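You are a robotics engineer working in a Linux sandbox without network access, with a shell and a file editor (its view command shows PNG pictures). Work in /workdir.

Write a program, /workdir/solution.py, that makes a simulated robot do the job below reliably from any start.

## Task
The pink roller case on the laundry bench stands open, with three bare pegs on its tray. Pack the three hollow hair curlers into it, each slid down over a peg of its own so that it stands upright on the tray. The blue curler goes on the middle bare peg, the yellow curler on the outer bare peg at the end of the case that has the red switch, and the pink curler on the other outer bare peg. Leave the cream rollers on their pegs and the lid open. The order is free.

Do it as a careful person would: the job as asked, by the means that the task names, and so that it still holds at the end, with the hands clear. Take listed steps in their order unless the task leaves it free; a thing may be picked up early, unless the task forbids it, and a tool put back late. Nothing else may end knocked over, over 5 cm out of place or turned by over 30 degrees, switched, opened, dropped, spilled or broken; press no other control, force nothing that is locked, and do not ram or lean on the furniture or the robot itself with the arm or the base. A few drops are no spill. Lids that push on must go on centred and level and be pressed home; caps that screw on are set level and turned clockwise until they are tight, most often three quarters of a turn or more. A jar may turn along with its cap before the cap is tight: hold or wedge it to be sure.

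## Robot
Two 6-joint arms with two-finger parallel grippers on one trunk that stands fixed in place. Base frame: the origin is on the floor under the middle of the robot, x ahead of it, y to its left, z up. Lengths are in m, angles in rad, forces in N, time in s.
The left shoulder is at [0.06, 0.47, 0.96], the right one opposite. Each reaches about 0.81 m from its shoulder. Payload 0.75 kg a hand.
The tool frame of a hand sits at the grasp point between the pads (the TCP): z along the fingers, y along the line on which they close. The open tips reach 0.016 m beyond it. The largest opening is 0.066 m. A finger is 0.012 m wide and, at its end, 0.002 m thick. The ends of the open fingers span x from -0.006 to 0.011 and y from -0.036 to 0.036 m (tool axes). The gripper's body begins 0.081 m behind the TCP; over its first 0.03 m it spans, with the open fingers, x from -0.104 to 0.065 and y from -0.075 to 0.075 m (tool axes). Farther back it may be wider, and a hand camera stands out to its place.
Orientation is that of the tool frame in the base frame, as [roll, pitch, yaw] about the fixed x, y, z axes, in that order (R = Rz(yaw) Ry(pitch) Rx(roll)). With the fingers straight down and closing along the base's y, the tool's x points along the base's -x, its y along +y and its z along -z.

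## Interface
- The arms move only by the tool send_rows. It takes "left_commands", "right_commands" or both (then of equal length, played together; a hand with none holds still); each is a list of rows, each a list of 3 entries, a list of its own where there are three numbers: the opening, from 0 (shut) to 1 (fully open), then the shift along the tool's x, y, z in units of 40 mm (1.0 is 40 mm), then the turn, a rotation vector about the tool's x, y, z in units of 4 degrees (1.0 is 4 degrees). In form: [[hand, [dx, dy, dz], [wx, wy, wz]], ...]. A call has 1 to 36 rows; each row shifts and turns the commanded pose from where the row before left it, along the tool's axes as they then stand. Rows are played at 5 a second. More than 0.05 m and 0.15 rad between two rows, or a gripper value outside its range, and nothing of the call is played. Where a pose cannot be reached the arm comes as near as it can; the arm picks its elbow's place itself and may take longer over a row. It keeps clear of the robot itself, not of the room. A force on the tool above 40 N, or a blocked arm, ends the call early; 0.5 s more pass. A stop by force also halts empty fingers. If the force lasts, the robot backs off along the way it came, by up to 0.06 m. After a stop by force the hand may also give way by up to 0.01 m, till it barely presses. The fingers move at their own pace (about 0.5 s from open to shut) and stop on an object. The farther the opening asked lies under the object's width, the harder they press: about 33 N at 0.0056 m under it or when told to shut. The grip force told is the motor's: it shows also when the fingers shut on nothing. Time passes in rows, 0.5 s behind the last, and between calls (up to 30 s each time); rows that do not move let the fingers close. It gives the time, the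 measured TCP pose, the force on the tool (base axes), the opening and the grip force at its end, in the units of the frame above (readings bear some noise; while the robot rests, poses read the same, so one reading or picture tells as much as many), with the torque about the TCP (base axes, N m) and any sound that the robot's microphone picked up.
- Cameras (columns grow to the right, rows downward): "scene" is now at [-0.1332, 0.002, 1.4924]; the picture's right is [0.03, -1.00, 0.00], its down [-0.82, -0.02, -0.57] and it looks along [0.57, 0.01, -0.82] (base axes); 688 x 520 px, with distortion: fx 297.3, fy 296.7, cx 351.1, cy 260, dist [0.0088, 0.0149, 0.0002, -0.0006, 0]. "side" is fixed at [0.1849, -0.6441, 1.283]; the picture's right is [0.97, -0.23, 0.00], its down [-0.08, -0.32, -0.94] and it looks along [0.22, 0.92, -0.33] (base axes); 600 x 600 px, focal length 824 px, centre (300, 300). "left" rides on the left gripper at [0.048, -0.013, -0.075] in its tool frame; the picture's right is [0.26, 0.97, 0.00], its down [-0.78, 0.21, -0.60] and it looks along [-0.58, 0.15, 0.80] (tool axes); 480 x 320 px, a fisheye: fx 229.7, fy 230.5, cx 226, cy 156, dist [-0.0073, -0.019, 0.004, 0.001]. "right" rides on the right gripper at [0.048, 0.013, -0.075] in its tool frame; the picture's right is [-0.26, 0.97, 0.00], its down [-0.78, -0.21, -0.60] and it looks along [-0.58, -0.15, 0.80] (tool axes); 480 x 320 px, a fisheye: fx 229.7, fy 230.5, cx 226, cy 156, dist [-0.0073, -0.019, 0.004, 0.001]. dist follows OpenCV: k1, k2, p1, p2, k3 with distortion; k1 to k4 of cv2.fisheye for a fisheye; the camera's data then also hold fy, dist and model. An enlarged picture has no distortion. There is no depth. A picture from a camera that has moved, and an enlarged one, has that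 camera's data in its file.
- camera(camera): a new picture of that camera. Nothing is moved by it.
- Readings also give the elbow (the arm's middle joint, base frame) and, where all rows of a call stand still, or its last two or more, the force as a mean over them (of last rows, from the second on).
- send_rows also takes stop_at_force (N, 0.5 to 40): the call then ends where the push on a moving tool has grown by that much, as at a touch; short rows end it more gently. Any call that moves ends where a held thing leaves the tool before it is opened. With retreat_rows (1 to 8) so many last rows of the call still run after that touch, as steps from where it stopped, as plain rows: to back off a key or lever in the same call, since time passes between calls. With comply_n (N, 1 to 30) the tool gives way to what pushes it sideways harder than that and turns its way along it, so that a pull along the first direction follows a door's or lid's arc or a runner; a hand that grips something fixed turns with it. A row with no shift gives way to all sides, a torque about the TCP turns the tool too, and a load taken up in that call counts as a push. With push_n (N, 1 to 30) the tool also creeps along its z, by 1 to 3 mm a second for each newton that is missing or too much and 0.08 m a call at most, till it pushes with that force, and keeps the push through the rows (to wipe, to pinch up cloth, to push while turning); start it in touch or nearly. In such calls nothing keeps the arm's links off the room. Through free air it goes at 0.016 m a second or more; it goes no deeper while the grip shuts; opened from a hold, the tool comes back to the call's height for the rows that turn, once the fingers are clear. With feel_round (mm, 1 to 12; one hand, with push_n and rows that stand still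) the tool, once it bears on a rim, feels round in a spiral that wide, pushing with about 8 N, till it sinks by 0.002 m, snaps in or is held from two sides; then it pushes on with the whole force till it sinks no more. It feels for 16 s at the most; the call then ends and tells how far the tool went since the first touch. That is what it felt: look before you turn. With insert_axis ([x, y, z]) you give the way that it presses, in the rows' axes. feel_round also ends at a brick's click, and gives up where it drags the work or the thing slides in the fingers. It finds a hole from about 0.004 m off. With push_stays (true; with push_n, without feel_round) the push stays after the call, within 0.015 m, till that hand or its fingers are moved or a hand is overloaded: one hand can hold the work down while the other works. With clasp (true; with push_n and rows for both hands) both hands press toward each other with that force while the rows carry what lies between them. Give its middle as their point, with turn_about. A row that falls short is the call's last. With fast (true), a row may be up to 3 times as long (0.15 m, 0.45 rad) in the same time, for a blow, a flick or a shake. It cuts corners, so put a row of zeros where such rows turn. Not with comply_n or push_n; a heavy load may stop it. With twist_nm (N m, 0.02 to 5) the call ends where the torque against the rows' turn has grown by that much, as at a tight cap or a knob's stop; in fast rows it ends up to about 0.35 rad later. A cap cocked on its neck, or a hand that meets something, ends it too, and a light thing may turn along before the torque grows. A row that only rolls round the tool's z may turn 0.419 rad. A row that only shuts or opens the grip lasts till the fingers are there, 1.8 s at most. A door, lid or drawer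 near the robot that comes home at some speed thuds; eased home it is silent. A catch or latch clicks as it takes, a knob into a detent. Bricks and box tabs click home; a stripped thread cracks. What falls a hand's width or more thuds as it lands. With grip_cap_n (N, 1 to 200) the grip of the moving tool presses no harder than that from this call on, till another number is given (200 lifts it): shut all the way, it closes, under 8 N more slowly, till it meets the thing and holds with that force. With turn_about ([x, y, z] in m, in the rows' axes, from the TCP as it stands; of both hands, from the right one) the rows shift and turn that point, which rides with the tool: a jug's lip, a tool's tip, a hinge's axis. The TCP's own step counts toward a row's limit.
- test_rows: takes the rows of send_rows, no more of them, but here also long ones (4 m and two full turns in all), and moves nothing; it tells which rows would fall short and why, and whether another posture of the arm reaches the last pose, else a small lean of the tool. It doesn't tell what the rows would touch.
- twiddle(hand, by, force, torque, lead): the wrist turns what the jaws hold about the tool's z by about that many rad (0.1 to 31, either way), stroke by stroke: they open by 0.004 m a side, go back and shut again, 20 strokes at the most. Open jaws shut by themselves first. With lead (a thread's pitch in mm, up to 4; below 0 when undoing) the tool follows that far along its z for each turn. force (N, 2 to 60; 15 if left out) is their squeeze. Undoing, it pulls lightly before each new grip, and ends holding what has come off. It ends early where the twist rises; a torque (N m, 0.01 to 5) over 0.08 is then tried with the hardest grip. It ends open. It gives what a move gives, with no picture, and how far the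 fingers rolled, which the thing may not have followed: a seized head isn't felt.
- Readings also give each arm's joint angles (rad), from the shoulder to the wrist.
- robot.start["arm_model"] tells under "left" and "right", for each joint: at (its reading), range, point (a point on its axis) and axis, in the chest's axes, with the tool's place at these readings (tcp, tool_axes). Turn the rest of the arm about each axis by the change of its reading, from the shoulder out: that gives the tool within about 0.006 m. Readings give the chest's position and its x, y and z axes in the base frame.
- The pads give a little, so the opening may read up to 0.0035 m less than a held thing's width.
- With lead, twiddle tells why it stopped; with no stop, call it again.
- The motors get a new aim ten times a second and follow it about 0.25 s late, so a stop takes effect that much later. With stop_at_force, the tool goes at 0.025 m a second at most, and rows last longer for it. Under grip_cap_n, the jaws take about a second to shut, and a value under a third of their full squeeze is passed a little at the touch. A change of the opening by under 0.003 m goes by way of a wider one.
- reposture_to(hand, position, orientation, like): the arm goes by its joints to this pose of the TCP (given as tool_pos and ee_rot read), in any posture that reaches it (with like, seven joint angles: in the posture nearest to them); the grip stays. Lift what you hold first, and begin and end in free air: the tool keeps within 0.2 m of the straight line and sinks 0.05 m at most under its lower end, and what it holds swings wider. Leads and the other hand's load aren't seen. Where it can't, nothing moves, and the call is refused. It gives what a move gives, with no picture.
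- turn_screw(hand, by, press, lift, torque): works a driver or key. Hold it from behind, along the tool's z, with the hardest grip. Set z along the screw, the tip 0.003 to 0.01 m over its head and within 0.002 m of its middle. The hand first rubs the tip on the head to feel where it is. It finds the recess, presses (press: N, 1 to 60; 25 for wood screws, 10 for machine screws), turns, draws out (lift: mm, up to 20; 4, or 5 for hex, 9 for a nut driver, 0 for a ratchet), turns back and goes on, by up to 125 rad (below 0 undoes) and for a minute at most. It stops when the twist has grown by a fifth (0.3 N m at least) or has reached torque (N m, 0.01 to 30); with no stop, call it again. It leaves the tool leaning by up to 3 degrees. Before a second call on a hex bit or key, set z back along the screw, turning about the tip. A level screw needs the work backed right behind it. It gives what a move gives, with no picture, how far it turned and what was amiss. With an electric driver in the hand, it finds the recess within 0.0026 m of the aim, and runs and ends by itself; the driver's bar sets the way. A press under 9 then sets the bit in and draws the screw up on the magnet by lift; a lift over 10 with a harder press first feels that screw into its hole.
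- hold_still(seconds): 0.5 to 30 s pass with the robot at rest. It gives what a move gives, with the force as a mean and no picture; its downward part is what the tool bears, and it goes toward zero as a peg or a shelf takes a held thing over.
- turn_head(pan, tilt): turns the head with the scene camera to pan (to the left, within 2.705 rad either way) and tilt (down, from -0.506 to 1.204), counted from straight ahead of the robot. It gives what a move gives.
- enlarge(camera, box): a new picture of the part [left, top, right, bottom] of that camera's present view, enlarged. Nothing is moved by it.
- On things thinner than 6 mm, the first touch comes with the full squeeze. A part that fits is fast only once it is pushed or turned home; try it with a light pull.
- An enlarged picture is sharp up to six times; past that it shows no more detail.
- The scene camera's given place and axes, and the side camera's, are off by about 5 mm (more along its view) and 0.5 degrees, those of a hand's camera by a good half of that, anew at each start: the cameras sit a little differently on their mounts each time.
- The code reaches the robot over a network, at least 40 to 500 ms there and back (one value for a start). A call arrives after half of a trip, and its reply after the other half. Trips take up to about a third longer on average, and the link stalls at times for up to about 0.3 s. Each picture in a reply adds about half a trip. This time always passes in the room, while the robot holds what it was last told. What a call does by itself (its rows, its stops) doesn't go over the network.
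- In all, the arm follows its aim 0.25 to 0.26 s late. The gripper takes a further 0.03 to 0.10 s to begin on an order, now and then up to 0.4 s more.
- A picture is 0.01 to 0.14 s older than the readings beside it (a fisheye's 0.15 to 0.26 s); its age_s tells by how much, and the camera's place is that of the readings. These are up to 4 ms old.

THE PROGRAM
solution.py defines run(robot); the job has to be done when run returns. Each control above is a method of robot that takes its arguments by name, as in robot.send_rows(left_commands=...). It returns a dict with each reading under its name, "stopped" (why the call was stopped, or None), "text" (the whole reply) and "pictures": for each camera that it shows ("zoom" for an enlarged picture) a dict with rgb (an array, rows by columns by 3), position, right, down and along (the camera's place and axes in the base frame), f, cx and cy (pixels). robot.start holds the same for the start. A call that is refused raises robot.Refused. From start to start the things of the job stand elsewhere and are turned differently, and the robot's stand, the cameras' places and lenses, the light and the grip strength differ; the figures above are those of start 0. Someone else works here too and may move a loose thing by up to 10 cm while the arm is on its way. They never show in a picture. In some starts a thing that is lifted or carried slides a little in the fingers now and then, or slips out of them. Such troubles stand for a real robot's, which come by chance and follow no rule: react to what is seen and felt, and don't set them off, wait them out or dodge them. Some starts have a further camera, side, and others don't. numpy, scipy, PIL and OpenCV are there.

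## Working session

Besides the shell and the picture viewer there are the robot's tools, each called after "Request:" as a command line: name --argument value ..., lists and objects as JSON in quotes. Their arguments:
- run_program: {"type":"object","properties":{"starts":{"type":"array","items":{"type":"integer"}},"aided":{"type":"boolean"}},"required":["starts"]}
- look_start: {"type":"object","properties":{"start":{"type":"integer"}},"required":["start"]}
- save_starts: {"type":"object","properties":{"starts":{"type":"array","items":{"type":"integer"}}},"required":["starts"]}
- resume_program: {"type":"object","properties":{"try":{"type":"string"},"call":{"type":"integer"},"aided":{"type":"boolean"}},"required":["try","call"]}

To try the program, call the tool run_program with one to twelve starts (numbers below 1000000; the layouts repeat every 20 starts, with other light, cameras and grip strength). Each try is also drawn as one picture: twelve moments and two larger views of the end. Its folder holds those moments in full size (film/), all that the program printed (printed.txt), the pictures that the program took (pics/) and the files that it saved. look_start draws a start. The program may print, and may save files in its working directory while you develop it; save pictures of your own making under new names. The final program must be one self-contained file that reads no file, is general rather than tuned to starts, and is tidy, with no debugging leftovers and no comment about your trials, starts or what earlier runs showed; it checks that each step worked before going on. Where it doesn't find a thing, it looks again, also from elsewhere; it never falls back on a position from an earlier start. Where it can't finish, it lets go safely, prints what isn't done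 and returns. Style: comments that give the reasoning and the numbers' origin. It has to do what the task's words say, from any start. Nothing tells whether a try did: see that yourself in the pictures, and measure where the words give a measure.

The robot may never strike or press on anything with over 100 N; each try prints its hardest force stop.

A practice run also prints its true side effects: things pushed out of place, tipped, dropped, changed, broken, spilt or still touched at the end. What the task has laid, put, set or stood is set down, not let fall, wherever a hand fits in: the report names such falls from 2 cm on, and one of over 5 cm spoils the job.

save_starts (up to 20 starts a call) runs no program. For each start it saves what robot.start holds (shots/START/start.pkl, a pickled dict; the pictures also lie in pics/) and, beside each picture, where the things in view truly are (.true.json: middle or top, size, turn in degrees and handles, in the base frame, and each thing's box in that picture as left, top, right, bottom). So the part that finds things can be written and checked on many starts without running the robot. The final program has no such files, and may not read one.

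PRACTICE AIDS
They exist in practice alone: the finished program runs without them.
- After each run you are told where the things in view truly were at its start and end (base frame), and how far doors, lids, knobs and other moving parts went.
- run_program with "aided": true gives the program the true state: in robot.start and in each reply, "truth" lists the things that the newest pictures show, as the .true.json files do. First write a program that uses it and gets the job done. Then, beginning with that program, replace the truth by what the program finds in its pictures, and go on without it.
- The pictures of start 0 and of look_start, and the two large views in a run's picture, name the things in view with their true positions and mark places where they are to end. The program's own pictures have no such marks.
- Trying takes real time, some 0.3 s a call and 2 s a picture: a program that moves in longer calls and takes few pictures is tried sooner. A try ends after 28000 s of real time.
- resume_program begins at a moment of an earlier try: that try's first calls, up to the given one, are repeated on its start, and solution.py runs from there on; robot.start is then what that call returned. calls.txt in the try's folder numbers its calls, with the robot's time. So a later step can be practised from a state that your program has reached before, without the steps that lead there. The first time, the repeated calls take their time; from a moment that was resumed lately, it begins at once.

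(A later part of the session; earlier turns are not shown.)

```bash
cd /workdir; for d in runs/00[56]_*; do echo -n "$d $(grep -c enlarge $d/calls.txt) $(grep -c turn_head $d/calls.txt); "; done; echo; grep -h "not found" v/r[56]_*.txt; grep -h found v/r[56]_*.txt | awk '{print $3}' | sort | uniq -c; head -12 runs/006_start10/calls.txt | cut -c1-150
```

```text
runs/005_start1 5 0; runs/005_start2 5 0; runs/005_start3 5 0; runs/005_start4 5 0; runs/005_start5 5 0; runs/005_start9 5 0; runs/006_start10 5 0; runs/006_start11 5 0; runs/006_start12 5 0; runs/006_start13 5 0; runs/006_start14 5 0; runs/006_start15 5 0; runs/006_start16 7 1; runs/006_start17 5 0; runs/006_start18 5 0; runs/006_start6 5 0; runs/006_start7 5 0; runs/006_start8 5 0; 
     72 blue
     72 pink
     72 yellow
1 3.6 s send_rows
2 7.2 s send_rows
3 7.2 s camera
4 7.3 s enlarge
5 7.8 s enlarge
6 18.7 s send_rows
7 18.7 s camera
8 21.6 s send_rows
9 21.7 s camera
10 23.2 s send_rows
11 25.4 s send_rows
12 26.9 s send_rows
```

```bash
cd /workdir; ls; wc -l src/*; cat mk.sh; cat rec.py
```

```text
dev.py
exlib.py
grid.py
kin.py
meas.py
mk.sh
mont.py
pics
rall.sh
rec.py
replay.py
replay_old.py
runs
shots
sol.py
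solution.py
src
src_old
start0
summ.py
t1.py
t10.py
t11.py
t12.py
t2.py
t3.py
t4.py
t5.py
t6.py
t7.py
t8.py
t9.py
v
  134 src/p1_geom.py
  360 src/p2_vision.py
  126 src/p3_search.py
  211 src/p4_arm.py
  159 src/p5_plan.py
  128 src/p6_scene.py
  209 src/p7_job.py
 1327 total
cd /workdir; cat src/p*.py > solution.py; for f in "$@"; do cat $f >> solution.py; done; python3 -c "import solution"


# ---- development recorder
import pickle as _pickle
_run = run
class _Rec:
    def __init__(s, robot):
        s._r = robot; s.start = robot.start; s.Refused = robot.Refused; s.log = [('start', {}, robot.start)]
    def __getattr__(s, name):
        def call(**kw):
            r = getattr(s._r, name)(**kw); s.log.append((name, kw, r)); return r
        return call
def run(robot):
    rec = _Rec(robot)
    try:
        _run(rec)
    finally:
        _pickle.dump(rec.log, open('log.pkl', 'wb'))
```

```bash
cd /workdir; cat src/p1_geom.py src/p2_vision.py
```

```text
"""Pack the three hair curlers onto the bare pegs of the roller case.

A curler has only 6 mm of play around its peg, while the arms' readings are off
by up to 10 mm and 6 degrees. So all work is done in the case's own frame, and
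each picture is tied to that frame by fitting the case's outline to it.

Each round, the head camera finds the case and the curlers. One hand then takes
one curler to its peg, steered by its own camera, which also shows how the
curler sits in the fingers. Whatever goes wrong ends the round, and the next
round starts from what is then seen.
"""

import itertools
from collections import Counter, namedtuple
from functools import cache, partial

import cv2
import numpy as np
from scipy.spatial.transform import Rotation

# ------------------------------------------------------------------ shapes
# All sizes are in metres and were measured in enlarged pictures.

CURLER_LENGTH = 0.062
CURLER_RADIUS = 0.0166          # mean over the twelve-sided rim
CURLER_WAIST = 0.0161           # mean over the ribs and grooves of its side
CURLER_BORE = 0.0127
LYING_HEIGHT = 0.015            # of its axis, when it lies on a flat

# The case's frame lies at the foot of the middle bare peg: x points to the
# cream rollers, y along the row of pegs, z up.
PEG_YS = (-0.07, 0.0, 0.07)
PEG_RADIUS, PEG_HEIGHT, PEG_CHAMFER = 0.0057, 0.040, 0.002
ROLLER_X, ROLLER_RADIUS, ROLLER_HEIGHT = 0.072, 0.0163, 0.058
CAP_RADIUS, CAP_BOTTOM, DOT_RADIUS = 0.017, 0.051, 0.0058
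BENCH_Z = -0.040
SWITCH_X, SWITCH_Y, SWITCH_Z = -0.060, 0.045, -0.003
SWITCH_ROOM = (0.015, 0.015, 0.010)             # half its size, and 4 mm to spare

Box = namedtuple("Box", "low high rounding")
Cylinder = namedtuple("Cylinder", "foot axis length radius")

TRAY = Box((-0.044, -0.12, BENCH_Z), (0.116, 0.12, 0.0), 0.0113)
BACK_WALL = Box((0.106, -0.1195, -0.01), (0.116, 0.1195, 0.0738), 0.0045)
CONSOLE = Box((-0.076, -0.07, BENCH_Z), (-0.044, 0.07, -0.010), 0.006)

# The open lid, in a frame on its hinge that leans back with it.
LID = Box((-0.075, -0.12, 0.015), (0.003, 0.12, 0.175), 0.0)
LID_HINGE, LID_LEAN = (0.116, 0.0, 0.075), np.radians(25)

# Other things stand on the bench from 0.11 m left of the case on. The hands keep out of there.
LEFT_CLUTTER = Box((-0.2, 0.23, BENCH_Z), (0.4, 0.6, 0.08), 0.0)

X, Y, Z = np.eye(3)


# ------------------------------------------------------------------- poses
# A pose is a 4 x 4 matrix. A twist is a shift followed by a rotation vector.

def unit(v):
    return v / np.maximum(np.linalg.norm(v, axis=-1, keepdims=True), 1e-12)


def make_pose(place=(0, 0, 0), axes=np.eye(3)):
    pose = np.eye(4)
    pose[:3, :3], pose[:3, 3] = axes, place
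    return pose


def inverse(pose):
    return make_pose(-pose[:3, :3].T @ pose[:3, 3], pose[:3, :3].T)


def apply(pose, points):
    return np.asarray(points) @ pose[:3, :3].T + pose[:3, 3]


def turn(vector):
    return cv2.Rodrigues(np.asarray(vector, float))[0]


def twisted(pose, twist):
    """The pose shifted, and turned about its own origin, in the parent's axes."""
    return make_pose(pose[:3, 3] + twist[:3], turn(twist[3:]) @ pose[:3, :3])


def twist_between(start, end):
    rotation = Rotation.from_matrix(end[:3, :3] @ start[:3, :3].T).as_rotvec()
    return np.r_[end[:3, 3] - start[:3, 3], rotation]


def shifted(pose, shift):
    return make_pose(pose[:3, 3] + shift, pose[:3, :3])


def axes_around(z, x_hint=X):
    """Axes with this z, and with x as near to the hint as it can be."""
    z = unit(z)
    if abs(z @ unit(x_hint)) > 0.99:
        x_hint = np.roll(x_hint, 1)
    y = unit(np.cross(z, x_hint))
    return np.column_stack([np.cross(y, z), y, z])


def angle_between(a, b):
    return np.arccos(np.clip(unit(a) @ unit(b), -1, 1))


def heading(angle):
    return np.array([np.cos(angle), np.sin(angle), 0.0])


def tilt_of(curler):
    return np.arccos(min(abs(curler[2, 2]), 1.0))


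def is_upright(curler):
    return tilt_of(curler) < np.radians(8)


def standing_at(spot):
    return make_pose(spot + CURLER_LENGTH / 2 * Z)


def curler_solid(pose, margin=0.0):
    """A curler's pose has its origin in the curler's middle and z along the tube."""
    half = CURLER_LENGTH / 2 + margin
    return Cylinder(apply(pose, -half * Z), pose[:3, 2], 2 * half, CURLER_RADIUS + margin)


def curler_solids(curlers, without=None, margin=0.0):
    return [curler_solid(pose, margin) for colour, pose in curlers.items() if colour != without]


# ---------------------------------------------------------------- pictures
# Colours are judged by weighted sums of log(R), log(G) and log(B). A step in
# such a sum across an edge does not change with brightness or colour cast.

BRIGHT = np.array([1.0, 1.0, 1.0]) / 3
PINK = np.array([1.0, -2.0, 1.0])
RED = np.array([1.0, -0.5, -0.5])
YELLOW = np.array([0.0, 1.0, -1.0])
BLUE = np.array([-1.0, 0.0, 1.0])
CURLER_TINTS = {"blue": BLUE, "yellow": YELLOW, "pink": PINK}
ANY_STEP = np.zeros(3)          # marks an edge whose sign is not known
DARK_LEVEL = 12.0               # added before the logarithm, to quieten the grain


class View:
    """One picture with its lens, its given pose and its colour gradients."""

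    def __init__(self, picture):
        axes = np.column_stack([picture["right"], picture["down"], picture["along"]])
        self.pose = make_pose(picture["position"], Rotation.from_matrix(axes).as_matrix())
        self.focal = np.array([picture["f"], picture.get("fy", picture["f"])])
        self.centre = np.array([picture["cx"], picture["cy"]]) - 0.5
        self.fisheye = picture.get("model") == "fisheye"
        self.dist = np.asarray(picture.get("dist", np.zeros(5)), float)
        self.rgb = cv2.GaussianBlur(np.asarray(picture["rgb"], np.float32), (0, 0), 0.9)
        self.size = np.array(self.rgb.shape[1::-1])
        self.logs = np.log(self.rgb + DARK_LEVEL)
        # Dividing by a wider blur keeps an edge from creeping to its dark side.
        level = cv2.GaussianBlur(self.rgb, (0, 0), 2.5) + DARK_LEVEL
        self.gradient = [cv2.Sobel(self.rgb, -1, dx, 1 - dx, scale=1 / 8) / level for dx in (1, 0)]
        self.usable = np.zeros(self.rgb.shape[:2], np.uint8)
        self.usable[3:-3, 3:-3] = 1
        if self.fisheye:        # its image circle ends 1.08 rad off the axis
            rows, columns = np.indices(self.usable.shape)
            radius = np.hypot(columns - self.centre[0], rows - self.centre[1])
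            self.usable[radius > 1.03 * self.focal[0]] = 0

    def project(self, points):
        """Pixels of points given in the camera's own frame."""
        points = np.asarray(points, float)
        flat, depth = points[..., :2], points[..., 2:]
        if self.fisheye:
            angle = np.arctan2(np.linalg.norm(flat, axis=-1, keepdims=True), depth)
            flat = unit(flat) * angle * np.polyval(np.r_[self.dist[3::-1], 1], angle ** 2)
        else:                   # the tangential terms stay under half a pixel
            flat = flat / np.maximum(depth, 1e-3)
            square = np.minimum((flat ** 2).sum(-1, keepdims=True), 4)
            flat = flat * np.polyval([self.dist[4], self.dist[1], self.dist[0], 1], square)
        return flat * self.focal + self.centre

    def rays(self, pixels):
        """Unit rays through pixels, in the camera's own frame."""
        flat = ((np.asarray(pixels, float) - self.centre) / self.focal).reshape(-1, 1, 2)
        lens = cv2.fisheye if self.fisheye else cv2
        flat = lens.undistortPoints(flat, np.eye(3), self.dist)[:, 0]
        return unit(np.c_[flat, np.ones(len(flat))])

    def at(self, image, pixels):
        spot = np.clip(np.round(pixels), 0, self.size - 1).astype(int)
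        return image[spot[..., 1], spot[..., 0]]

    def shows(self, pixels):
        return self.at(self.usable, pixels) > 0

    def hide(self, points, margin=5):
        """Leave out the part of the picture that a convex body covers."""
        hull = cv2.convexHull(np.round(self.project(points)).astype(np.int32))
        cv2.fillConvexPoly(self.usable, hull, 0)
        cv2.polylines(self.usable, [hull], True, 0, 2 * margin)

    def steps(self, pixels, normals, tints):
        """How steeply each edge's tint falls along its normal at pixels[edge, sample]."""
        where = pixels.astype(np.float32)
        dx, dy = (cv2.remap(g, where, None, cv2.INTER_LINEAR) for g in self.gradient)
        nx, ny = normals[:, 0, None, None], normals[:, 1, None, None]
        across, along = dx * nx + dy * ny, dx * ny - dy * nx
        # An edge that crosses the expected one counts for less.
        step = (-np.einsum("nkc,nc->nk", across, tints)
                - 0.7 * np.abs(np.einsum("nkc,nc->nk", along, tints)))
        unsigned = ~tints.any(axis=1)
        step[unsigned] = 0.4 * (np.linalg.norm(across[unsigned], axis=-1)
                                - np.linalg.norm(along[unsigned], axis=-1))
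        return np.maximum(step, 0)


# ---------------------------------------------------------------- outlines
# An outline lists points on the edges that a thing shows to an eye, as an
# array [point, 4, 3]: place, direction of the edge, direction from the inner
# side to the outer, and the tint that is stronger on the inner side.

EDGE_SPACING = 0.002


def edge_points(places, along, outward, tint):
    return np.stack(np.broadcast_arrays(places, along, outward, tint), axis=1)


def line_edge(start, end, outward, tint, spacing=EDGE_SPACING):
    count = max(2, round(np.linalg.norm(end - start) / spacing))
    shares = (np.arange(count)[:, None] + 0.5) / count
    return edge_points(start + shares * (end - start), unit(end - start), outward, tint)


def circle_edge(centre, radius, tint, spacing=EDGE_SPACING):
    angles = np.linspace(0, 2 * np.pi, round(2 * np.pi * radius / spacing), endpoint=False)
    outward = np.c_[np.cos(angles), np.sin(angles), 0 * angles]
    return edge_points(centre + radius * outward, np.cross(Z, outward), outward, tint)


def faces(edge, eye):
    """Which points of a circle's edge lie on the side that is turned to the eye."""
    return ((eye - edge[:, 0]) * edge[:, 2]).sum(1) > 0


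def grazing_normals(eye, point, axis, radius):
    """The two normals of a cylinder along which the eye's rays graze it."""
    offset = eye - point - axis * ((eye - point) @ axis)
    cosine = min(radius / np.linalg.norm(offset), 1.0)
    toward, aside = unit(offset), np.cross(axis, unit(offset))
    return [cosine * toward + sign * np.sqrt(1 - cosine ** 2) * aside for sign in (1, -1)]


def side_edges(eye, start, end, radius, tint):
    normals = grazing_normals(eye, start, unit(end - start), radius)
    return np.vstack([line_edge(start + radius * n, end + radius * n, n, tint) for n in normals])


def box_edges(eye, box, tint):
    """The silhouette of a box with rounded edges."""
    core = np.array([box.low, box.high]) + box.rounding * np.array([[1], [-1]])
    edges = []
    for k, side_i, side_j in itertools.product(range(3), (0, 1), (0, 1)):
        i, j, axis = (k + 1) % 3, (k + 2) % 3, np.eye(3)[k]
        start = core[0].copy()
        start[i], start[j] = core[side_i, i], core[side_j, j]
        end = start + axis * (core[1, k] - core[0, k])
        for n in grazing_normals(eye, start, axis, box.rounding):
            if (n[i] > 0) == side_i and (n[j] > 0) == side_j:
                bulge = box.rounding * n
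                edges.append(line_edge(start + bulge, end + bulge, n, tint, 2.5 * EDGE_SPACING))
    return np.vstack(edges)


def ray_entry(eye, places, solid):
    """Where each ray from the eye (0) through a place (1) enters a solid; inf if never."""
    rays = places - eye
    with np.errstate(divide="ignore", invalid="ignore"):
        if isinstance(solid, Box):
            inset = 0.4 * solid.rounding * np.array([[1], [-1]])
            bounds = (np.array([solid.low, solid.high]) + inset - eye)[:, None] / rays
            near, far = bounds.min(0).max(1), bounds.max(0).min(1)
        else:
            offset = eye - solid.foot
            height, rise = offset @ solid.axis, rays @ solid.axis
            bounds = (np.array([[0], [solid.length]]) - height) / rise
            offset, flat = offset - height * solid.axis, rays - np.outer(rise, solid.axis)
            a, b = (flat ** 2).sum(1), flat @ offset
            root = np.sqrt(b ** 2 - a * (offset @ offset - solid.radius ** 2))
            near = np.maximum(bounds.min(0), (-b - root) / a)
            far = np.minimum(bounds.max(0), (-b + root) / a)
        return np.where((near < far) & (far > 0), near, np.inf)


def first_entry(eye, places, solids):
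    return np.min([np.full(len(places), np.inf)] + [ray_entry(eye, places, s) for s in solids], axis=0)


def case_solids(margin=0.0):
    pegs = [Cylinder(y * Y, Z, PEG_HEIGHT + margin, PEG_RADIUS + margin) for y in PEG_YS]
    rollers = [Cylinder(ROLLER_X * X + y * Y, Z, ROLLER_HEIGHT + margin, CAP_RADIUS + margin)
               for y in PEG_YS]
    return [TRAY, BACK_WALL, CONSOLE] + rollers + pegs


def case_outline(eye, others=()):
    """The case's edges that the eye sees past other solids, all in the case's frame."""
    own = case_solids(-0.0025)  # shrunk, so that no part hides its own edges
    rim = np.vstack([box_edges(eye, TRAY, PINK), box_edges(eye, CONSOLE, PINK),
                     box_edges(eye, BACK_WALL, PINK - 0.3 * BRIGHT)])
    edges = [rim[np.isinf(first_entry(eye, rim[:, 0], own))]]   # pink on pink shows no edge
    cream = 0.3 * BRIGHT - PINK
    for y in PEG_YS:
        roller, peg = ROLLER_X * X + y * Y, y * Y
        foot = circle_edge(roller, ROLLER_RADIUS, -PINK)
        cap = circle_edge(roller + CAP_BOTTOM * Z, CAP_RADIUS, -cream)
        shoulder = peg + (PEG_HEIGHT - PEG_CHAMFER) * Z
        tip = circle_edge(shoulder, PEG_RADIUS, cream, EDGE_SPACING / 2)
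        edges += [foot[faces(foot, eye)], cap[faces(cap, eye)], tip[~faces(tip, eye)],
                  side_edges(eye, roller, roller + (CAP_BOTTOM - 0.004) * Z, ROLLER_RADIUS, cream),
                  circle_edge(roller + ROLLER_HEIGHT * Z, DOT_RADIUS, RED),
                  side_edges(eye, peg + 0.012 * Z, shoulder, PEG_RADIUS, ANY_STEP)]
    edges = np.vstack(edges)
    return edges[first_entry(eye, edges[:, 0], own + list(others)) > 1]


def curler_outline(eye, colour, pose, others=()):
    """A curler's visible edges. These and the eye are in its frame, the rest in the case's."""
    half, tint = CURLER_LENGTH / 2 * Z, CURLER_TINTS[colour]
    if colour == "blue":        # in the hand's shadow it is more dark than blue
        tint = tint - 0.4 * BRIGHT
    edges = [side_edges(eye, -half, half, CURLER_WAIST, tint)]
    for end in (half, -half):
        rim = circle_edge(end, CURLER_RADIUS, tint)
        openness = unit(eye - end) @ unit(end)
        edges.append(rim[faces(rim, eye) == (openness <= 0)])
        if openness > 0.2:      # the dark mouth is wide enough to be seen
            edges.append(circle_edge(end, CURLER_BORE, -0.6 * BRIGHT))
    edges = np.vstack(edges)
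    eye, places = apply(pose, eye), apply(pose, edges[:, 0])
    case_at = first_entry(eye, places, case_solids(-0.0025))
    if colour == "pink":        # before the pink case only the shading tells them apart
        edges[np.isfinite(case_at) & (edges[:, 3] == tint).all(1), 3] = ANY_STEP
    return edges[np.minimum(case_at, first_entry(eye, places, others)) > 1]


def landmark_outline(eye, curlers, packed):
    """The outline of the case together with the curlers that are packed, in the case's frame."""
    edges = [case_outline(eye, curler_solids(curlers, margin=0.003))]
    for colour in packed:
        pose = curlers[colour]
        own = curler_outline(apply(inverse(pose), eye), colour, pose, curler_solids(curlers, colour, 0.002))
        own[:, :3] = own[:, :3] @ pose[:3, :3].T
        own[:, 0] += pose[:3, 3]
        edges.append(own)
    return np.vstack(edges)


def finger_outline(_eye):
    """The silhouette of the fully open fingers in the hand's camera, in the tool's frame."""
    edges = []
    for side in (1, -1):
        back, tip_back, tip_front, tip_outer, outer = np.array([
            (-0.0161, 0.0370, -0.025), (-0.0015, 0.0330, 0.016), (0.0076, 0.0330, 0.016),
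            (0.0076, 0.0367, 0.016), (0.0162, 0.0536, -0.025)]) * [1, side, 1]
        edges += [line_edge(back, tip_back, -X, -BRIGHT),
                  line_edge(tip_back, tip_front, Z, -BRIGHT, EDGE_SPACING / 2),
                  line_edge(tip_outer, outer, X + side * Y, -BRIGHT)]
    return np.vstack(edges)


# ----------------------------------------------------------- outline fitting

Fit = namedtuple("Fit", "pose information matched shown")
CLEAR_STEP = 0.04       # per pixel; the grain alone gives about a quarter of this
EDGE_SCATTER = 1.5      # pixels; wider than one point's, since neighbours err alike


def edge_worth(step):
    return step ** 2 / (step ** 2 + CLEAR_STEP ** 2)


def project_outline(view, pose, outline):
    """Pixels and outward normals in the picture of an outline at a pose in the camera's frame."""
    pixels, ahead, outside = (view.project(apply(pose, outline[:, 0] + 1e-4 * step))
                              for step in (0, outline[:, 1], outline[:, 2]))
    normals = unit((ahead - pixels)[:, ::-1] * [1, -1])
    flip = ((outside - pixels) * normals).sum(1, keepdims=True) < 0
    return pixels, np.where(flip, -normals, normals)


def nearest_edges(view, pixels, normals, tints, reach):
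    """For each point, the offset along its normal to the likeliest edge, and that edge's worth."""
    offsets = np.arange(-np.ceil(2 * reach + 1), np.ceil(2 * reach + 1) + 0.1, 0.5)
    lines = pixels[:, None] + offsets[:, None] * normals[:, None]
    step = view.steps(lines, normals, tints)
    before, middle, after = step[:, :-2], step[:, 1:-1], step[:, 2:]
    peak = (middle > before) & (middle >= after) & view.shows(lines[:, 1:-1])
    worth = peak * edge_worth(middle)
    best = np.argmax(worth * middle ** 0.3 * np.exp(-0.5 * (offsets[1:-1] / reach) ** 2), axis=1)
    pick = np.arange(len(best)), best
    bend = np.minimum(before[pick] - 2 * middle[pick] + after[pick], -1e-9)
    fraction = np.clip(0.5 * (before[pick] - after[pick]) / bend, -1, 1)
    return offsets[best + 1] + 0.5 * fraction, worth[pick]


def pixel_slopes(view, pose, places):
    """How the pixels of a thing's points move with a twist of its pose: [point, 2, 6]."""
    points = apply(pose, places)
    slopes = (view.project(points[:, None] + 1e-5 * np.eye(3)) - view.project(points)[:, None]) / 1e-5
    slopes = slopes.transpose(0, 2, 1)
    return np.concatenate([slopes, np.cross((points - pose[:3, 3])[:, None], slopes)], axis=2)


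def refine(view, outline_from, pose, guess, spread, reaches=(6, 4, 4, 3, 2, 2, 1.5, 1.5)):
    """Pull an outline from a pose onto the picture's edges, searching ever more narrowly."""
    stiffness = np.linalg.inv(spread)
    for reach in reaches:
        outline = outline_from(inverse(pose)[:3, 3])
        pixels, normals = project_outline(view, pose, outline)
        shown = view.shows(pixels)
        if shown.sum() < 10:
            return Fit(guess, np.zeros((6, 6)), 0.0, int(shown.sum()))
        outline, pixels, normals = outline[shown], pixels[shown], normals[shown]
        offsets, worth = nearest_edges(view, pixels, normals, outline[:, 3], reach)
        slopes = np.einsum("nd,ndk->nk", normals, pixel_slopes(view, pose, outline[:, 0]))
        pull, twist = stiffness @ twist_between(pose, guess), np.zeros(6)
        for width in (reach, 0.5 * reach, 0.5 * reach):
            weights = worth / (1 + ((offsets - slopes @ twist) / width) ** 2) / EDGE_SCATTER ** 2
            information = slopes.T @ (weights[:, None] * slopes)
            twist = np.linalg.solve(information + stiffness, slopes.T @ (weights * offsets) + pull)
        pose = twisted(pose, twist)
    matched = worth @ np.exp(-0.5 * (offsets - slopes @ twist) ** 2)
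    faint = ~outline[:, 3].any(axis=1)          # only about half of such edges show at all
    return Fit(pose, information, matched, len(outline) - 0.3 * faint.sum())


def rough_poses(view, outline_from, guess, spread, tries):
    """Likely poses within a spread. Each drawn pose is slid over the picture as a stencil."""
    draws = np.random.default_rng(0).multivariate_normal(np.zeros(6), spread, tries)
    draws[0] = 0
    middle = outline_from(inverse(guess)[:3, 3])[:, 0]
    middle = middle[view.shows(view.project(apply(guess, middle)))]
    slopes = pixel_slopes(view, guess, [middle.mean(0) if len(middle) else np.zeros(3)])[0]
    slide_spread = slopes @ spread @ slopes.T + np.eye(2)
    gain = spread @ slopes.T @ np.linalg.inv(slide_spread)
    limits = np.minimum(3 * np.sqrt(np.diag(slide_spread)), 90) // 3 * 3
    slides = np.array(list(itertools.product(*(np.arange(-n, n + 1, 3) for n in limits))))
    found = []
    for draw in draws:
        draw = draw - gain @ slopes @ draw      # sliding covers this part of it
        pose = twisted(guess, draw)
        outline = outline_from(inverse(pose)[:3, 3])
        outline = outline[::len(outline) // 150 + 1]
        if len(outline) == 0:
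            continue
        pixels, normals = project_outline(view, pose, outline)
        spots = pixels[:, None] + slides
        scores = edge_worth(view.steps(spots, normals, outline[:, 3]) * view.shows(spots)).mean(0)
        found.append((scores.max(), twisted(guess, draw + gain @ slides[scores.argmax()])))
    return [pose for _, pose in sorted(found, key=lambda entry: -entry[0])]


def fit_outline(view, outline_from, guess, spread, tries=8):
    """The best pose of a thing in the camera's frame, given a guess and its covariance."""
    def merit(fit):
        twist = twist_between(guess, fit.pose)
        return fit.matched - 0.5 * twist @ np.linalg.solve(spread, twist)

    starts = [guess] + rough_poses(view, outline_from, guess, spread, tries)[:4]
    return max((refine(view, outline_from, pose, guess, spread) for pose in starts), key=merit)


def lever(offset):
    """Maps a twist about a point to the same motion's twist about point + offset."""
    matrix = np.eye(6)
    matrix[:3, 3:] = np.cross(np.eye(3), offset).T
    return matrix


def in_axes(axes):
    """Maps a twist given along these axes to the parent's axes."""
    return np.kron(np.eye(2), axes)


def spread_of(shift, angle, axes=np.eye(3)):
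    """The covariance of a twist with these deviations along and about the axes."""
    root = in_axes(axes) * np.r_[np.broadcast_to(shift, 3), np.broadcast_to(angle, 3)]
    return root @ root.T
```

```bash
cd /workdir; cat src/p3_search.py src/p4_arm.py
```

```text
# ------------------------------------------------------------------ searching

# Shares of an outline that lie on edges. The thing itself gives 0.5 to 0.85, clutter about 0.2.
GOOD_MATCH, SURE_MATCH = 0.4, 0.55


def is_good(fit, least=30):
    return fit.matched >= max(least, GOOD_MATCH * fit.shown)


def tint_map(view, tint):
    """How much more of a tint each pixel has than the picture's typical pixel."""
    values = view.logs @ tint
    return values - np.percentile(values[view.usable > 0], 30 if tint is PINK else 50)


def blob_centres(mask, least_area, most):
    _, _, stats, centres = cv2.connectedComponentsWithStats(mask.astype(np.uint8))
    areas = stats[1:, cv2.CC_STAT_AREA]
    return [centres[1 + i] for i in np.argsort(-areas)[:most] if areas[i] >= least_area]


def pink_patches(view):
    """Where in a wide picture the case may be."""
    mask = (tint_map(view, PINK) > 0.25) & (tint_map(view, RED) < 0.6)
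    mask = cv2.morphologyEx(mask.astype(np.uint8), cv2.MORPH_CLOSE, np.ones((5, 5)))
    return blob_centres(cv2.erode(mask, np.ones((5, 5))), 200, 2)


def case_guesses(view):
    """Poses of the case (base frame) that fit three red dots in an even row: the rollers' tops."""
    dots = blob_centres(tint_map(view, RED) > 0.55, 15, 12)
    for left, middle, right in itertools.permutations(dots, 3):
        if np.linalg.norm((left + right) / 2 - middle) > 0.06 * np.linalg.norm(left - right):
            continue
        rays = view.rays([left, right]) @ view.pose[:3, :3].T
        rays /= -rays[:, 2:]                    # the row is level, and its length is known
        ends = view.pose[:3, 3] + rays * np.ptp(PEG_YS) / np.linalg.norm(rays[0] - rays[1])
        axes = axes_around(Z, np.cross(ends[0] - ends[1], Z))
        yield make_pose(ends.mean(0) - axes @ (ROLLER_X, 0, ROLLER_HEIGHT), axes)


def switch_side(view, camera):
    """+1 or -1 for the case's end that has the red switch; 0 if neither shows it."""
    redness, patch = tint_map(view, RED), np.mgrid[-2:3, -2:3, 0:1].reshape(3, -1).T * 0.003
    found = {}
    for side in (1, -1):
        pixels = view.project(apply(inverse(camera), patch + (SWITCH_X, side * SWITCH_Y, SWITCH_Z)))
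        columns, rows = np.round(pixels[view.shows(pixels)]).astype(int).T
        found[side] = (redness[rows, columns] > 0.55).sum() >= 5
    return int(found[1]) - int(found[-1])


def resting_height(places, axis):
    """Height of a curler's middle when it rests with this axis over places in the case's frame."""
    heights = []
    for along in np.linspace(-0.5, 0.5, 5) * CURLER_LENGTH:
        under = (places + along * axis)[:, :2]
        ground = np.full(len(places), BENCH_Z)
        for box in (CONSOLE, TRAY):
            ground[((under > box.low[:2]) & (under < box.high[:2])).all(1)] = box.high[2]
        heights.append(ground + LYING_HEIGHT * np.hypot(*axis[:2]) - along * axis[2])
    return np.max(heights, axis=0)


def curler_guesses(view, camera, colour, axes, others):
    """Scored poses of a curler that rests with one of these axes: stencils slid over its colour."""
    to_camera = inverse(camera)
    tinted = cv2.dilate(tint_map(view, CURLER_TINTS[colour]), np.ones((9, 9))) > 0.35
    grid = np.mgrid[-0.35:0.25:0.0025, -0.4:0.4:0.0025, 0:1].reshape(3, -1).T
    for axis in axes:
        places = grid + np.outer(resting_height(grid, axis), Z)
        centres = view.project(apply(to_camera, places))
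        likely = view.shows(centres) & view.at(tinted, centres)
        places, centres = places[likely], centres[likely]
        cells = np.floor(places / 0.04) @ (1, 100, 10000)
        for cell in np.unique(cells):           # within 4 cm the outline hardly changes
            members = np.flatnonzero(cells == cell)
            pose = make_pose(places[members].mean(0), axes_around(axis))
            outline = curler_outline(apply(inverse(pose), camera[:3, 3]), colour, pose, others)[::2]
            if len(outline) < 20:
                continue
            pixels, normals = project_outline(view, to_camera @ pose, outline)
            spots = pixels[:, None] + centres[members] - view.project(apply(to_camera, pose[:3, 3]))
            scores = edge_worth(view.steps(spots, normals, outline[:, 3]) * view.shows(spots)).sum(0)
            yield scores.max(), make_pose(places[members[scores.argmax()]], pose[:3, :3])


def tinted_share(view, pose, colour):
    """How much of a curler's body, at a pose in the camera's frame, shows its colour."""
    aside = unit(np.cross(Z, inverse(pose)[:3, 3]))
    body = [z * Z + a * aside for z in np.linspace(-0.025, 0.025, 9) for a in (-0.01, 0, 0.01)]
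    pixels = view.project(apply(pose, body))
    tinted = view.at(tint_map(view, CURLER_TINTS[colour]), pixels[view.shows(pixels)]) > 0.25
    return tinted.sum() / max(len(tinted), 1)


def resting_axes(elevations, headings):
    return [np.cos(up) * heading(around) + np.sin(up) * Z
            for up in np.radians(elevations) for around in np.radians(headings)]


# Ways to rest: the axes to try, and how far a fit may shift and turn from them.
STANDING = [Z], (0.01, 0.01, 0.001), 0.02
LYING = resting_axes([0], range(0, 180, 12)), (0.01, 0.01, 0.002), (0.05, 0.05, 0.15)
LEANING = resting_axes([20, 42, 65], range(0, 360, 20)), (0.01, 0.01, 0.006), 0.2


def find_curler(view, camera, colour, others, ways=(STANDING, LYING, LEANING)):
    """Pose (case's frame) of a curler that rests anywhere in view, or None."""
    to_camera, best = inverse(camera), None
    for axes, shift, angle in ways:
        # A freer way to rest always fits a little better, so it has to win clearly.
        to_beat = 1.1 * best.matched if best else 0
        guesses = sorted(curler_guesses(view, camera, colour, axes, others), key=lambda entry: -entry[0])
        for _, pose in guesses[:6]:
            outline = partial(curler_outline, colour=colour, pose=pose, others=others)
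            guess = to_camera @ pose
            fit = refine(view, outline, guess, guess, spread_of(shift, angle, to_camera[:3, :3]))
            if is_good(fit) and fit.matched > to_beat and tinted_share(view, fit.pose, colour) > 0.5:
                best, to_beat = fit, fit.matched
        if best and best.matched > max(SURE_MATCH * best.shown, 60):
            break
    return camera @ best.pose if best else None


# -------------------------------------------------------------------- the arm

FULL_OPENING = 0.066
ROW_SHIFT, ROW_TURN, ROW_TIME, ROWS_PER_CALL = 0.04, np.radians(4), 0.2, 36
BRISK, STEADY, GENTLE = 0.15, 0.08, 0.03        # m/s
TURN_RATE = 0.55                                # rad/s, three quarters of what rows allow

# A joint sticks until its command leads it by about this much (rad, from the
# shoulder out). Left alone, that would put the tool up to 15 mm off.
STICKING_LEAD = np.array([0.002, 0.014, 0.006, 0.002, 0.003, 0.002])


class Setback(Exception):
    """A step did not work; the job looks afresh and tries again."""


class Blocked(Exception):
    """An arm cannot get through what should be free air; the job ends."""


def finger_corners(opening, side):
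    """Corners of a finger's cross-sections from its tip up, in the tool's frame: [3, 4, 3]."""
    sections = [(0.016, (-0.002, 0.008), (0.0, 0.003)),
                (-0.05, (-0.027, 0.026), (0.006, 0.030)),
                (-0.07, (-0.02, 0.02), (0.006, 0.028))]
    return np.array([[(x, side * (opening / 2 + y), z) for x in xs for y in ys]
                     for z, xs, ys in sections])


class Arm:
    """One arm with its camera. Its true pose is the reading plus an error that pictures reveal.

    A "pose" is the true tool in the case's frame, a "reading" the read tool in the base
    frame, and a "path" an array of joint angles, one row for each point along it.
    """

    def __init__(self, robot, side):
        self.robot, self.side = robot, side
        start, model = robot.start, robot.start["arm_model"][side]
        chest = make_pose(start["chest position"], np.transpose(start["chest axes"]))
        joints = apply(chest, [model["point"][i] for i in (1, 3, 5)] + [model["tcp"]])
        self.shoulder = joints[0]
        self.lengths = np.linalg.norm(np.diff(joints, axis=0), axis=1)
        self._read(start)
        self.mount = inverse(self.reading) @ View(start["pictures"][side]).pose     # its camera
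        self.mount_checked = False
        self.case = np.eye(4)                   # the case in the base frame
        self.error = np.zeros(6)                # twist from the read to the true tool
        self.error_spread = spread_of(0.012, 0.05)
        self.lead = np.zeros(6)
        self.asked_opening = FULL_OPENING
        self.parked = False

    def _read(self, reply):
        axes = Rotation.from_euler("xyz", reply[f"{self.side}_ee_rot"]).as_matrix()
        self.reading = make_pose(reply[f"{self.side}_tool_pos"], axes)
        self.opening = reply[f"{self.side}_opening"]

    @property
    def holding(self):
        """A curler is 29 to 34 mm across, and the pads give by up to 3.5 mm."""
        return self.asked_opening == 0 and 0.022 < self.opening < 0.038

    @property
    def pose(self):
        return self.pose_for(self.reading)

    def pose_for(self, reading):
        return inverse(self.case) @ twisted(reading, self.error)

    def reading_for(self, pose):
        return twisted(self.case @ pose, -self.error)

    def angles(self, reading):
        """Swing, upper arm's dip, elbow's bend, forearm's roll, wrist's bend and tool's roll."""
        upper, fore, hand = self.lengths
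        wrist = reading[:3, 3] - hand * reading[:3, 2] - self.shoulder
        bend = np.arccos(np.clip((wrist @ wrist - upper ** 2 - fore ** 2) / (2 * upper * fore), -1, 1))
        swing = np.arctan2(wrist[1], wrist[0])
        dip = (-np.arctan2(wrist[2], np.hypot(*wrist[:2]))
               - np.arctan2(fore * np.sin(bend), upper + fore * np.cos(bend)))
        rest = (turn(swing * Z) @ turn((dip + bend) * Y)).T @ reading[:3, :3] @ turn(-np.pi / 2 * Y)
        return np.array([swing, dip, bend, np.arctan2(rest[1, 0], -rest[2, 0]),
                         np.arccos(np.clip(rest[0, 0], -1, 1)), np.arctan2(rest[0, 1], rest[0, 2])])

    def reading_at(self, angles):
        upper = turn(angles[0] * Z) @ turn(angles[1] * Y)
        fore = upper @ turn(angles[2] * Y)
        hand = fore @ turn(angles[3] * X) @ turn(angles[4] * Y) @ turn(angles[5] * X)
        place = self.shoulder + self.lengths @ [upper[:, 0], fore[:, 0], hand[:, 0]]
        return make_pose(place, hand @ turn(np.pi / 2 * Y))

    def line(self, pose):
        """The path straight from here to a pose."""
        twist = twist_between(self.reading, self.reading_for(pose))
        return np.array([self.angles(twisted(self.reading, share * twist))
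                         for share in np.linspace(0, 1, 16)])

    def swing(self, reading, via=None):
        """The path that turns all joints evenly, so that none passes its limit on the way."""
        first = [self.angles(self.reading)] if via is None else self.line(via)
        return np.vstack([first, np.linspace(first[-1], self.angles(reading), 25)[1:]])

    def _send(self, rows):
        hand = self.asked_opening / FULL_OPENING
        rows = [[hand, list(row[:3] / ROW_SHIFT), list(row[3:] / ROW_TURN)] for row in rows]
        reply = self.robot.send_rows(**{f"{self.side}_commands": rows})
        self._read(reply)
        return reply["stopped"]

    def follow(self, path, speed):
        """Go along a path, with each joint's command ahead by enough to overcome its friction."""
        tools = [self.reading_at(angles) for angles in path]
        steps = np.array([twist_between(a, b) for a, b in zip(tools, tools[1:])])
        shifts, turns = np.linalg.norm(steps.reshape(-1, 2, 3), axis=2).T
        due = np.cumsum(np.r_[0, np.maximum(shifts / speed, turns / TURN_RATE)]) / ROW_TIME
        # The last two rows are short, so that the arm does not swing past the end.
        ending = due[-1] - min(due[-1], 1) * np.array([0.5, 0.15, 0])
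        moments = np.r_[np.linspace(0, ending[0], int(due[-1]) + 2)[1:-1], ending]
        angles, command, rows = path[0], self.reading_at(path[0] + self.lead), []
        for ahead in np.transpose([np.interp(moments, due, joint) for joint in path.T]):
            # A joint that turns by a quarter of its lead gets all of the lead.
            self.lead = np.clip(self.lead + 8 * (ahead - angles), -STICKING_LEAD, STICKING_LEAD)
            angles, previous, command = ahead, command, self.reading_at(ahead + self.lead)
            rows.append(twist_between(np.eye(4), inverse(previous) @ command))
        rows += [np.zeros(6)] * 2               # pictures lag by up to 0.26 s
        stopped, self.parked = None, False
        while rows and not stopped:
            stopped, rows = self._send(rows[:ROWS_PER_CALL]), rows[ROWS_PER_CALL:]

        # The error drifts with the posture, and play adds a little at each move.
        drift = min(shifts.sum() / 0.25 + turns.sum(), 1)
        self.error_spread = self.error_spread + spread_of(0.001 + 0.004 * drift, 0.003 + 0.015 * drift)
        if stopped:
            self.lead = np.zeros(6)
            raise Setback(f"the {self.side} arm was stopped ({stopped})")
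        reached = self.angles(self.reading)
        left_over = np.clip(angles + self.lead - reached, -STICKING_LEAD, STICKING_LEAD)
        sliding = (np.abs(reached - path[0]) > 0.004) & (np.abs(self.lead) >= STICKING_LEAD)
        self.lead = np.where(sliding, self.lead, left_over)

    def move(self, pose, speed=STEADY):
        self.follow(self.line(pose), speed)

    def settle(self, pose, speed=STEADY):
        """Move, and then make up for what the soft joints fell short."""
        self.move(pose, speed)
        for _ in range(2):
            short = np.linalg.norm(self.pose[:3, 3] - pose[:3, 3])
            if short > 0.02:                    # more than friction explains
                raise Setback(f"the {self.side} hand is held back")
            if short > 0.002:
                self.move(pose, GENTLE)

    def travel(self, path_to, goal, speed=BRISK):
        """Go through free air. Friction alone can trip the force stop, so go on after one."""
        for pace in (speed, STEADY, GENTLE, GENTLE):
            try:
                return self.follow(path_to(goal), pace)
            except Setback as setback:
                reason = str(setback)
        raise Blocked(reason)

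    def park(self):
        """Wait high in front of the shoulder, clear of the other arm and of the head's view."""
        if not self.parked:
            out = np.array([0.27, -0.11 * np.sign(self.shoulder[1]), 0.0])
            axes = axes_around(0.3 * unit(out) - Z, -out)
            self.travel(self.swing, make_pose(self.shoulder + out + 0.16 * Z, axes))
            self.parked = True

    def open_to(self, opening):
        self.asked_opening = opening
        self._send([np.zeros(6)] * 3)

    def look(self):
        """A picture from the hand's camera, with the fingers left out."""
        view = View(self.robot.camera(camera=self.side)["pictures"][self.side])
        if not self.mount_checked and self.opening > FULL_OPENING - 0.001:
            # The camera sits some millimetres off its given place; the fingers show how far.
            guess = inverse(self.mount)
            about = lever(guess[:3, 3])
            fit = fit_outline(view, finger_outline, guess, about @ spread_of(0.003, 0.005) @ about.T)
            if fit.matched > 0.6 * fit.shown:
                self.mount, self.mount_checked = inverse(fit.pose), True
        for side in (1, -1):
            view.hide(apply(inverse(self.mount), finger_corners(self.opening, side).reshape(-1, 3)))
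        return view

    def sight(self, view, outline_from, pose, own_spread, least):
        """Fit a thing expected at a pose in the case's frame, and return where it is, or None.

        What differs from the expected is shared between the thing and the arm's error by
        their covariances, as in a Kalman filter.
        """
        to_camera = inverse(self.pose @ self.mount)
        guess = to_camera @ pose
        by_own = in_axes(to_camera[:3, :3])
        by_error = -by_own @ lever(pose[:3, 3] - self.pose[:3, 3]) @ in_axes(self.case[:3, :3].T)
        spread = by_error @ self.error_spread @ by_error.T + by_own @ own_spread @ by_own.T
        fit = fit_outline(view, outline_from, guess, spread)
        if not is_good(fit, least):
            return None
        gain = self.error_spread @ by_error.T @ np.linalg.inv(spread)
        narrowed = np.linalg.inv(np.linalg.inv(spread) + fit.information)
        true_tool = twisted(twisted(self.reading, self.error), gain @ twist_between(guess, fit.pose))
        self.error = twist_between(self.reading, true_tool)
        self.error_spread = self.error_spread - gain @ (spread - narrowed) @ gain.T
        return self.pose @ self.mount @ fit.pose
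```

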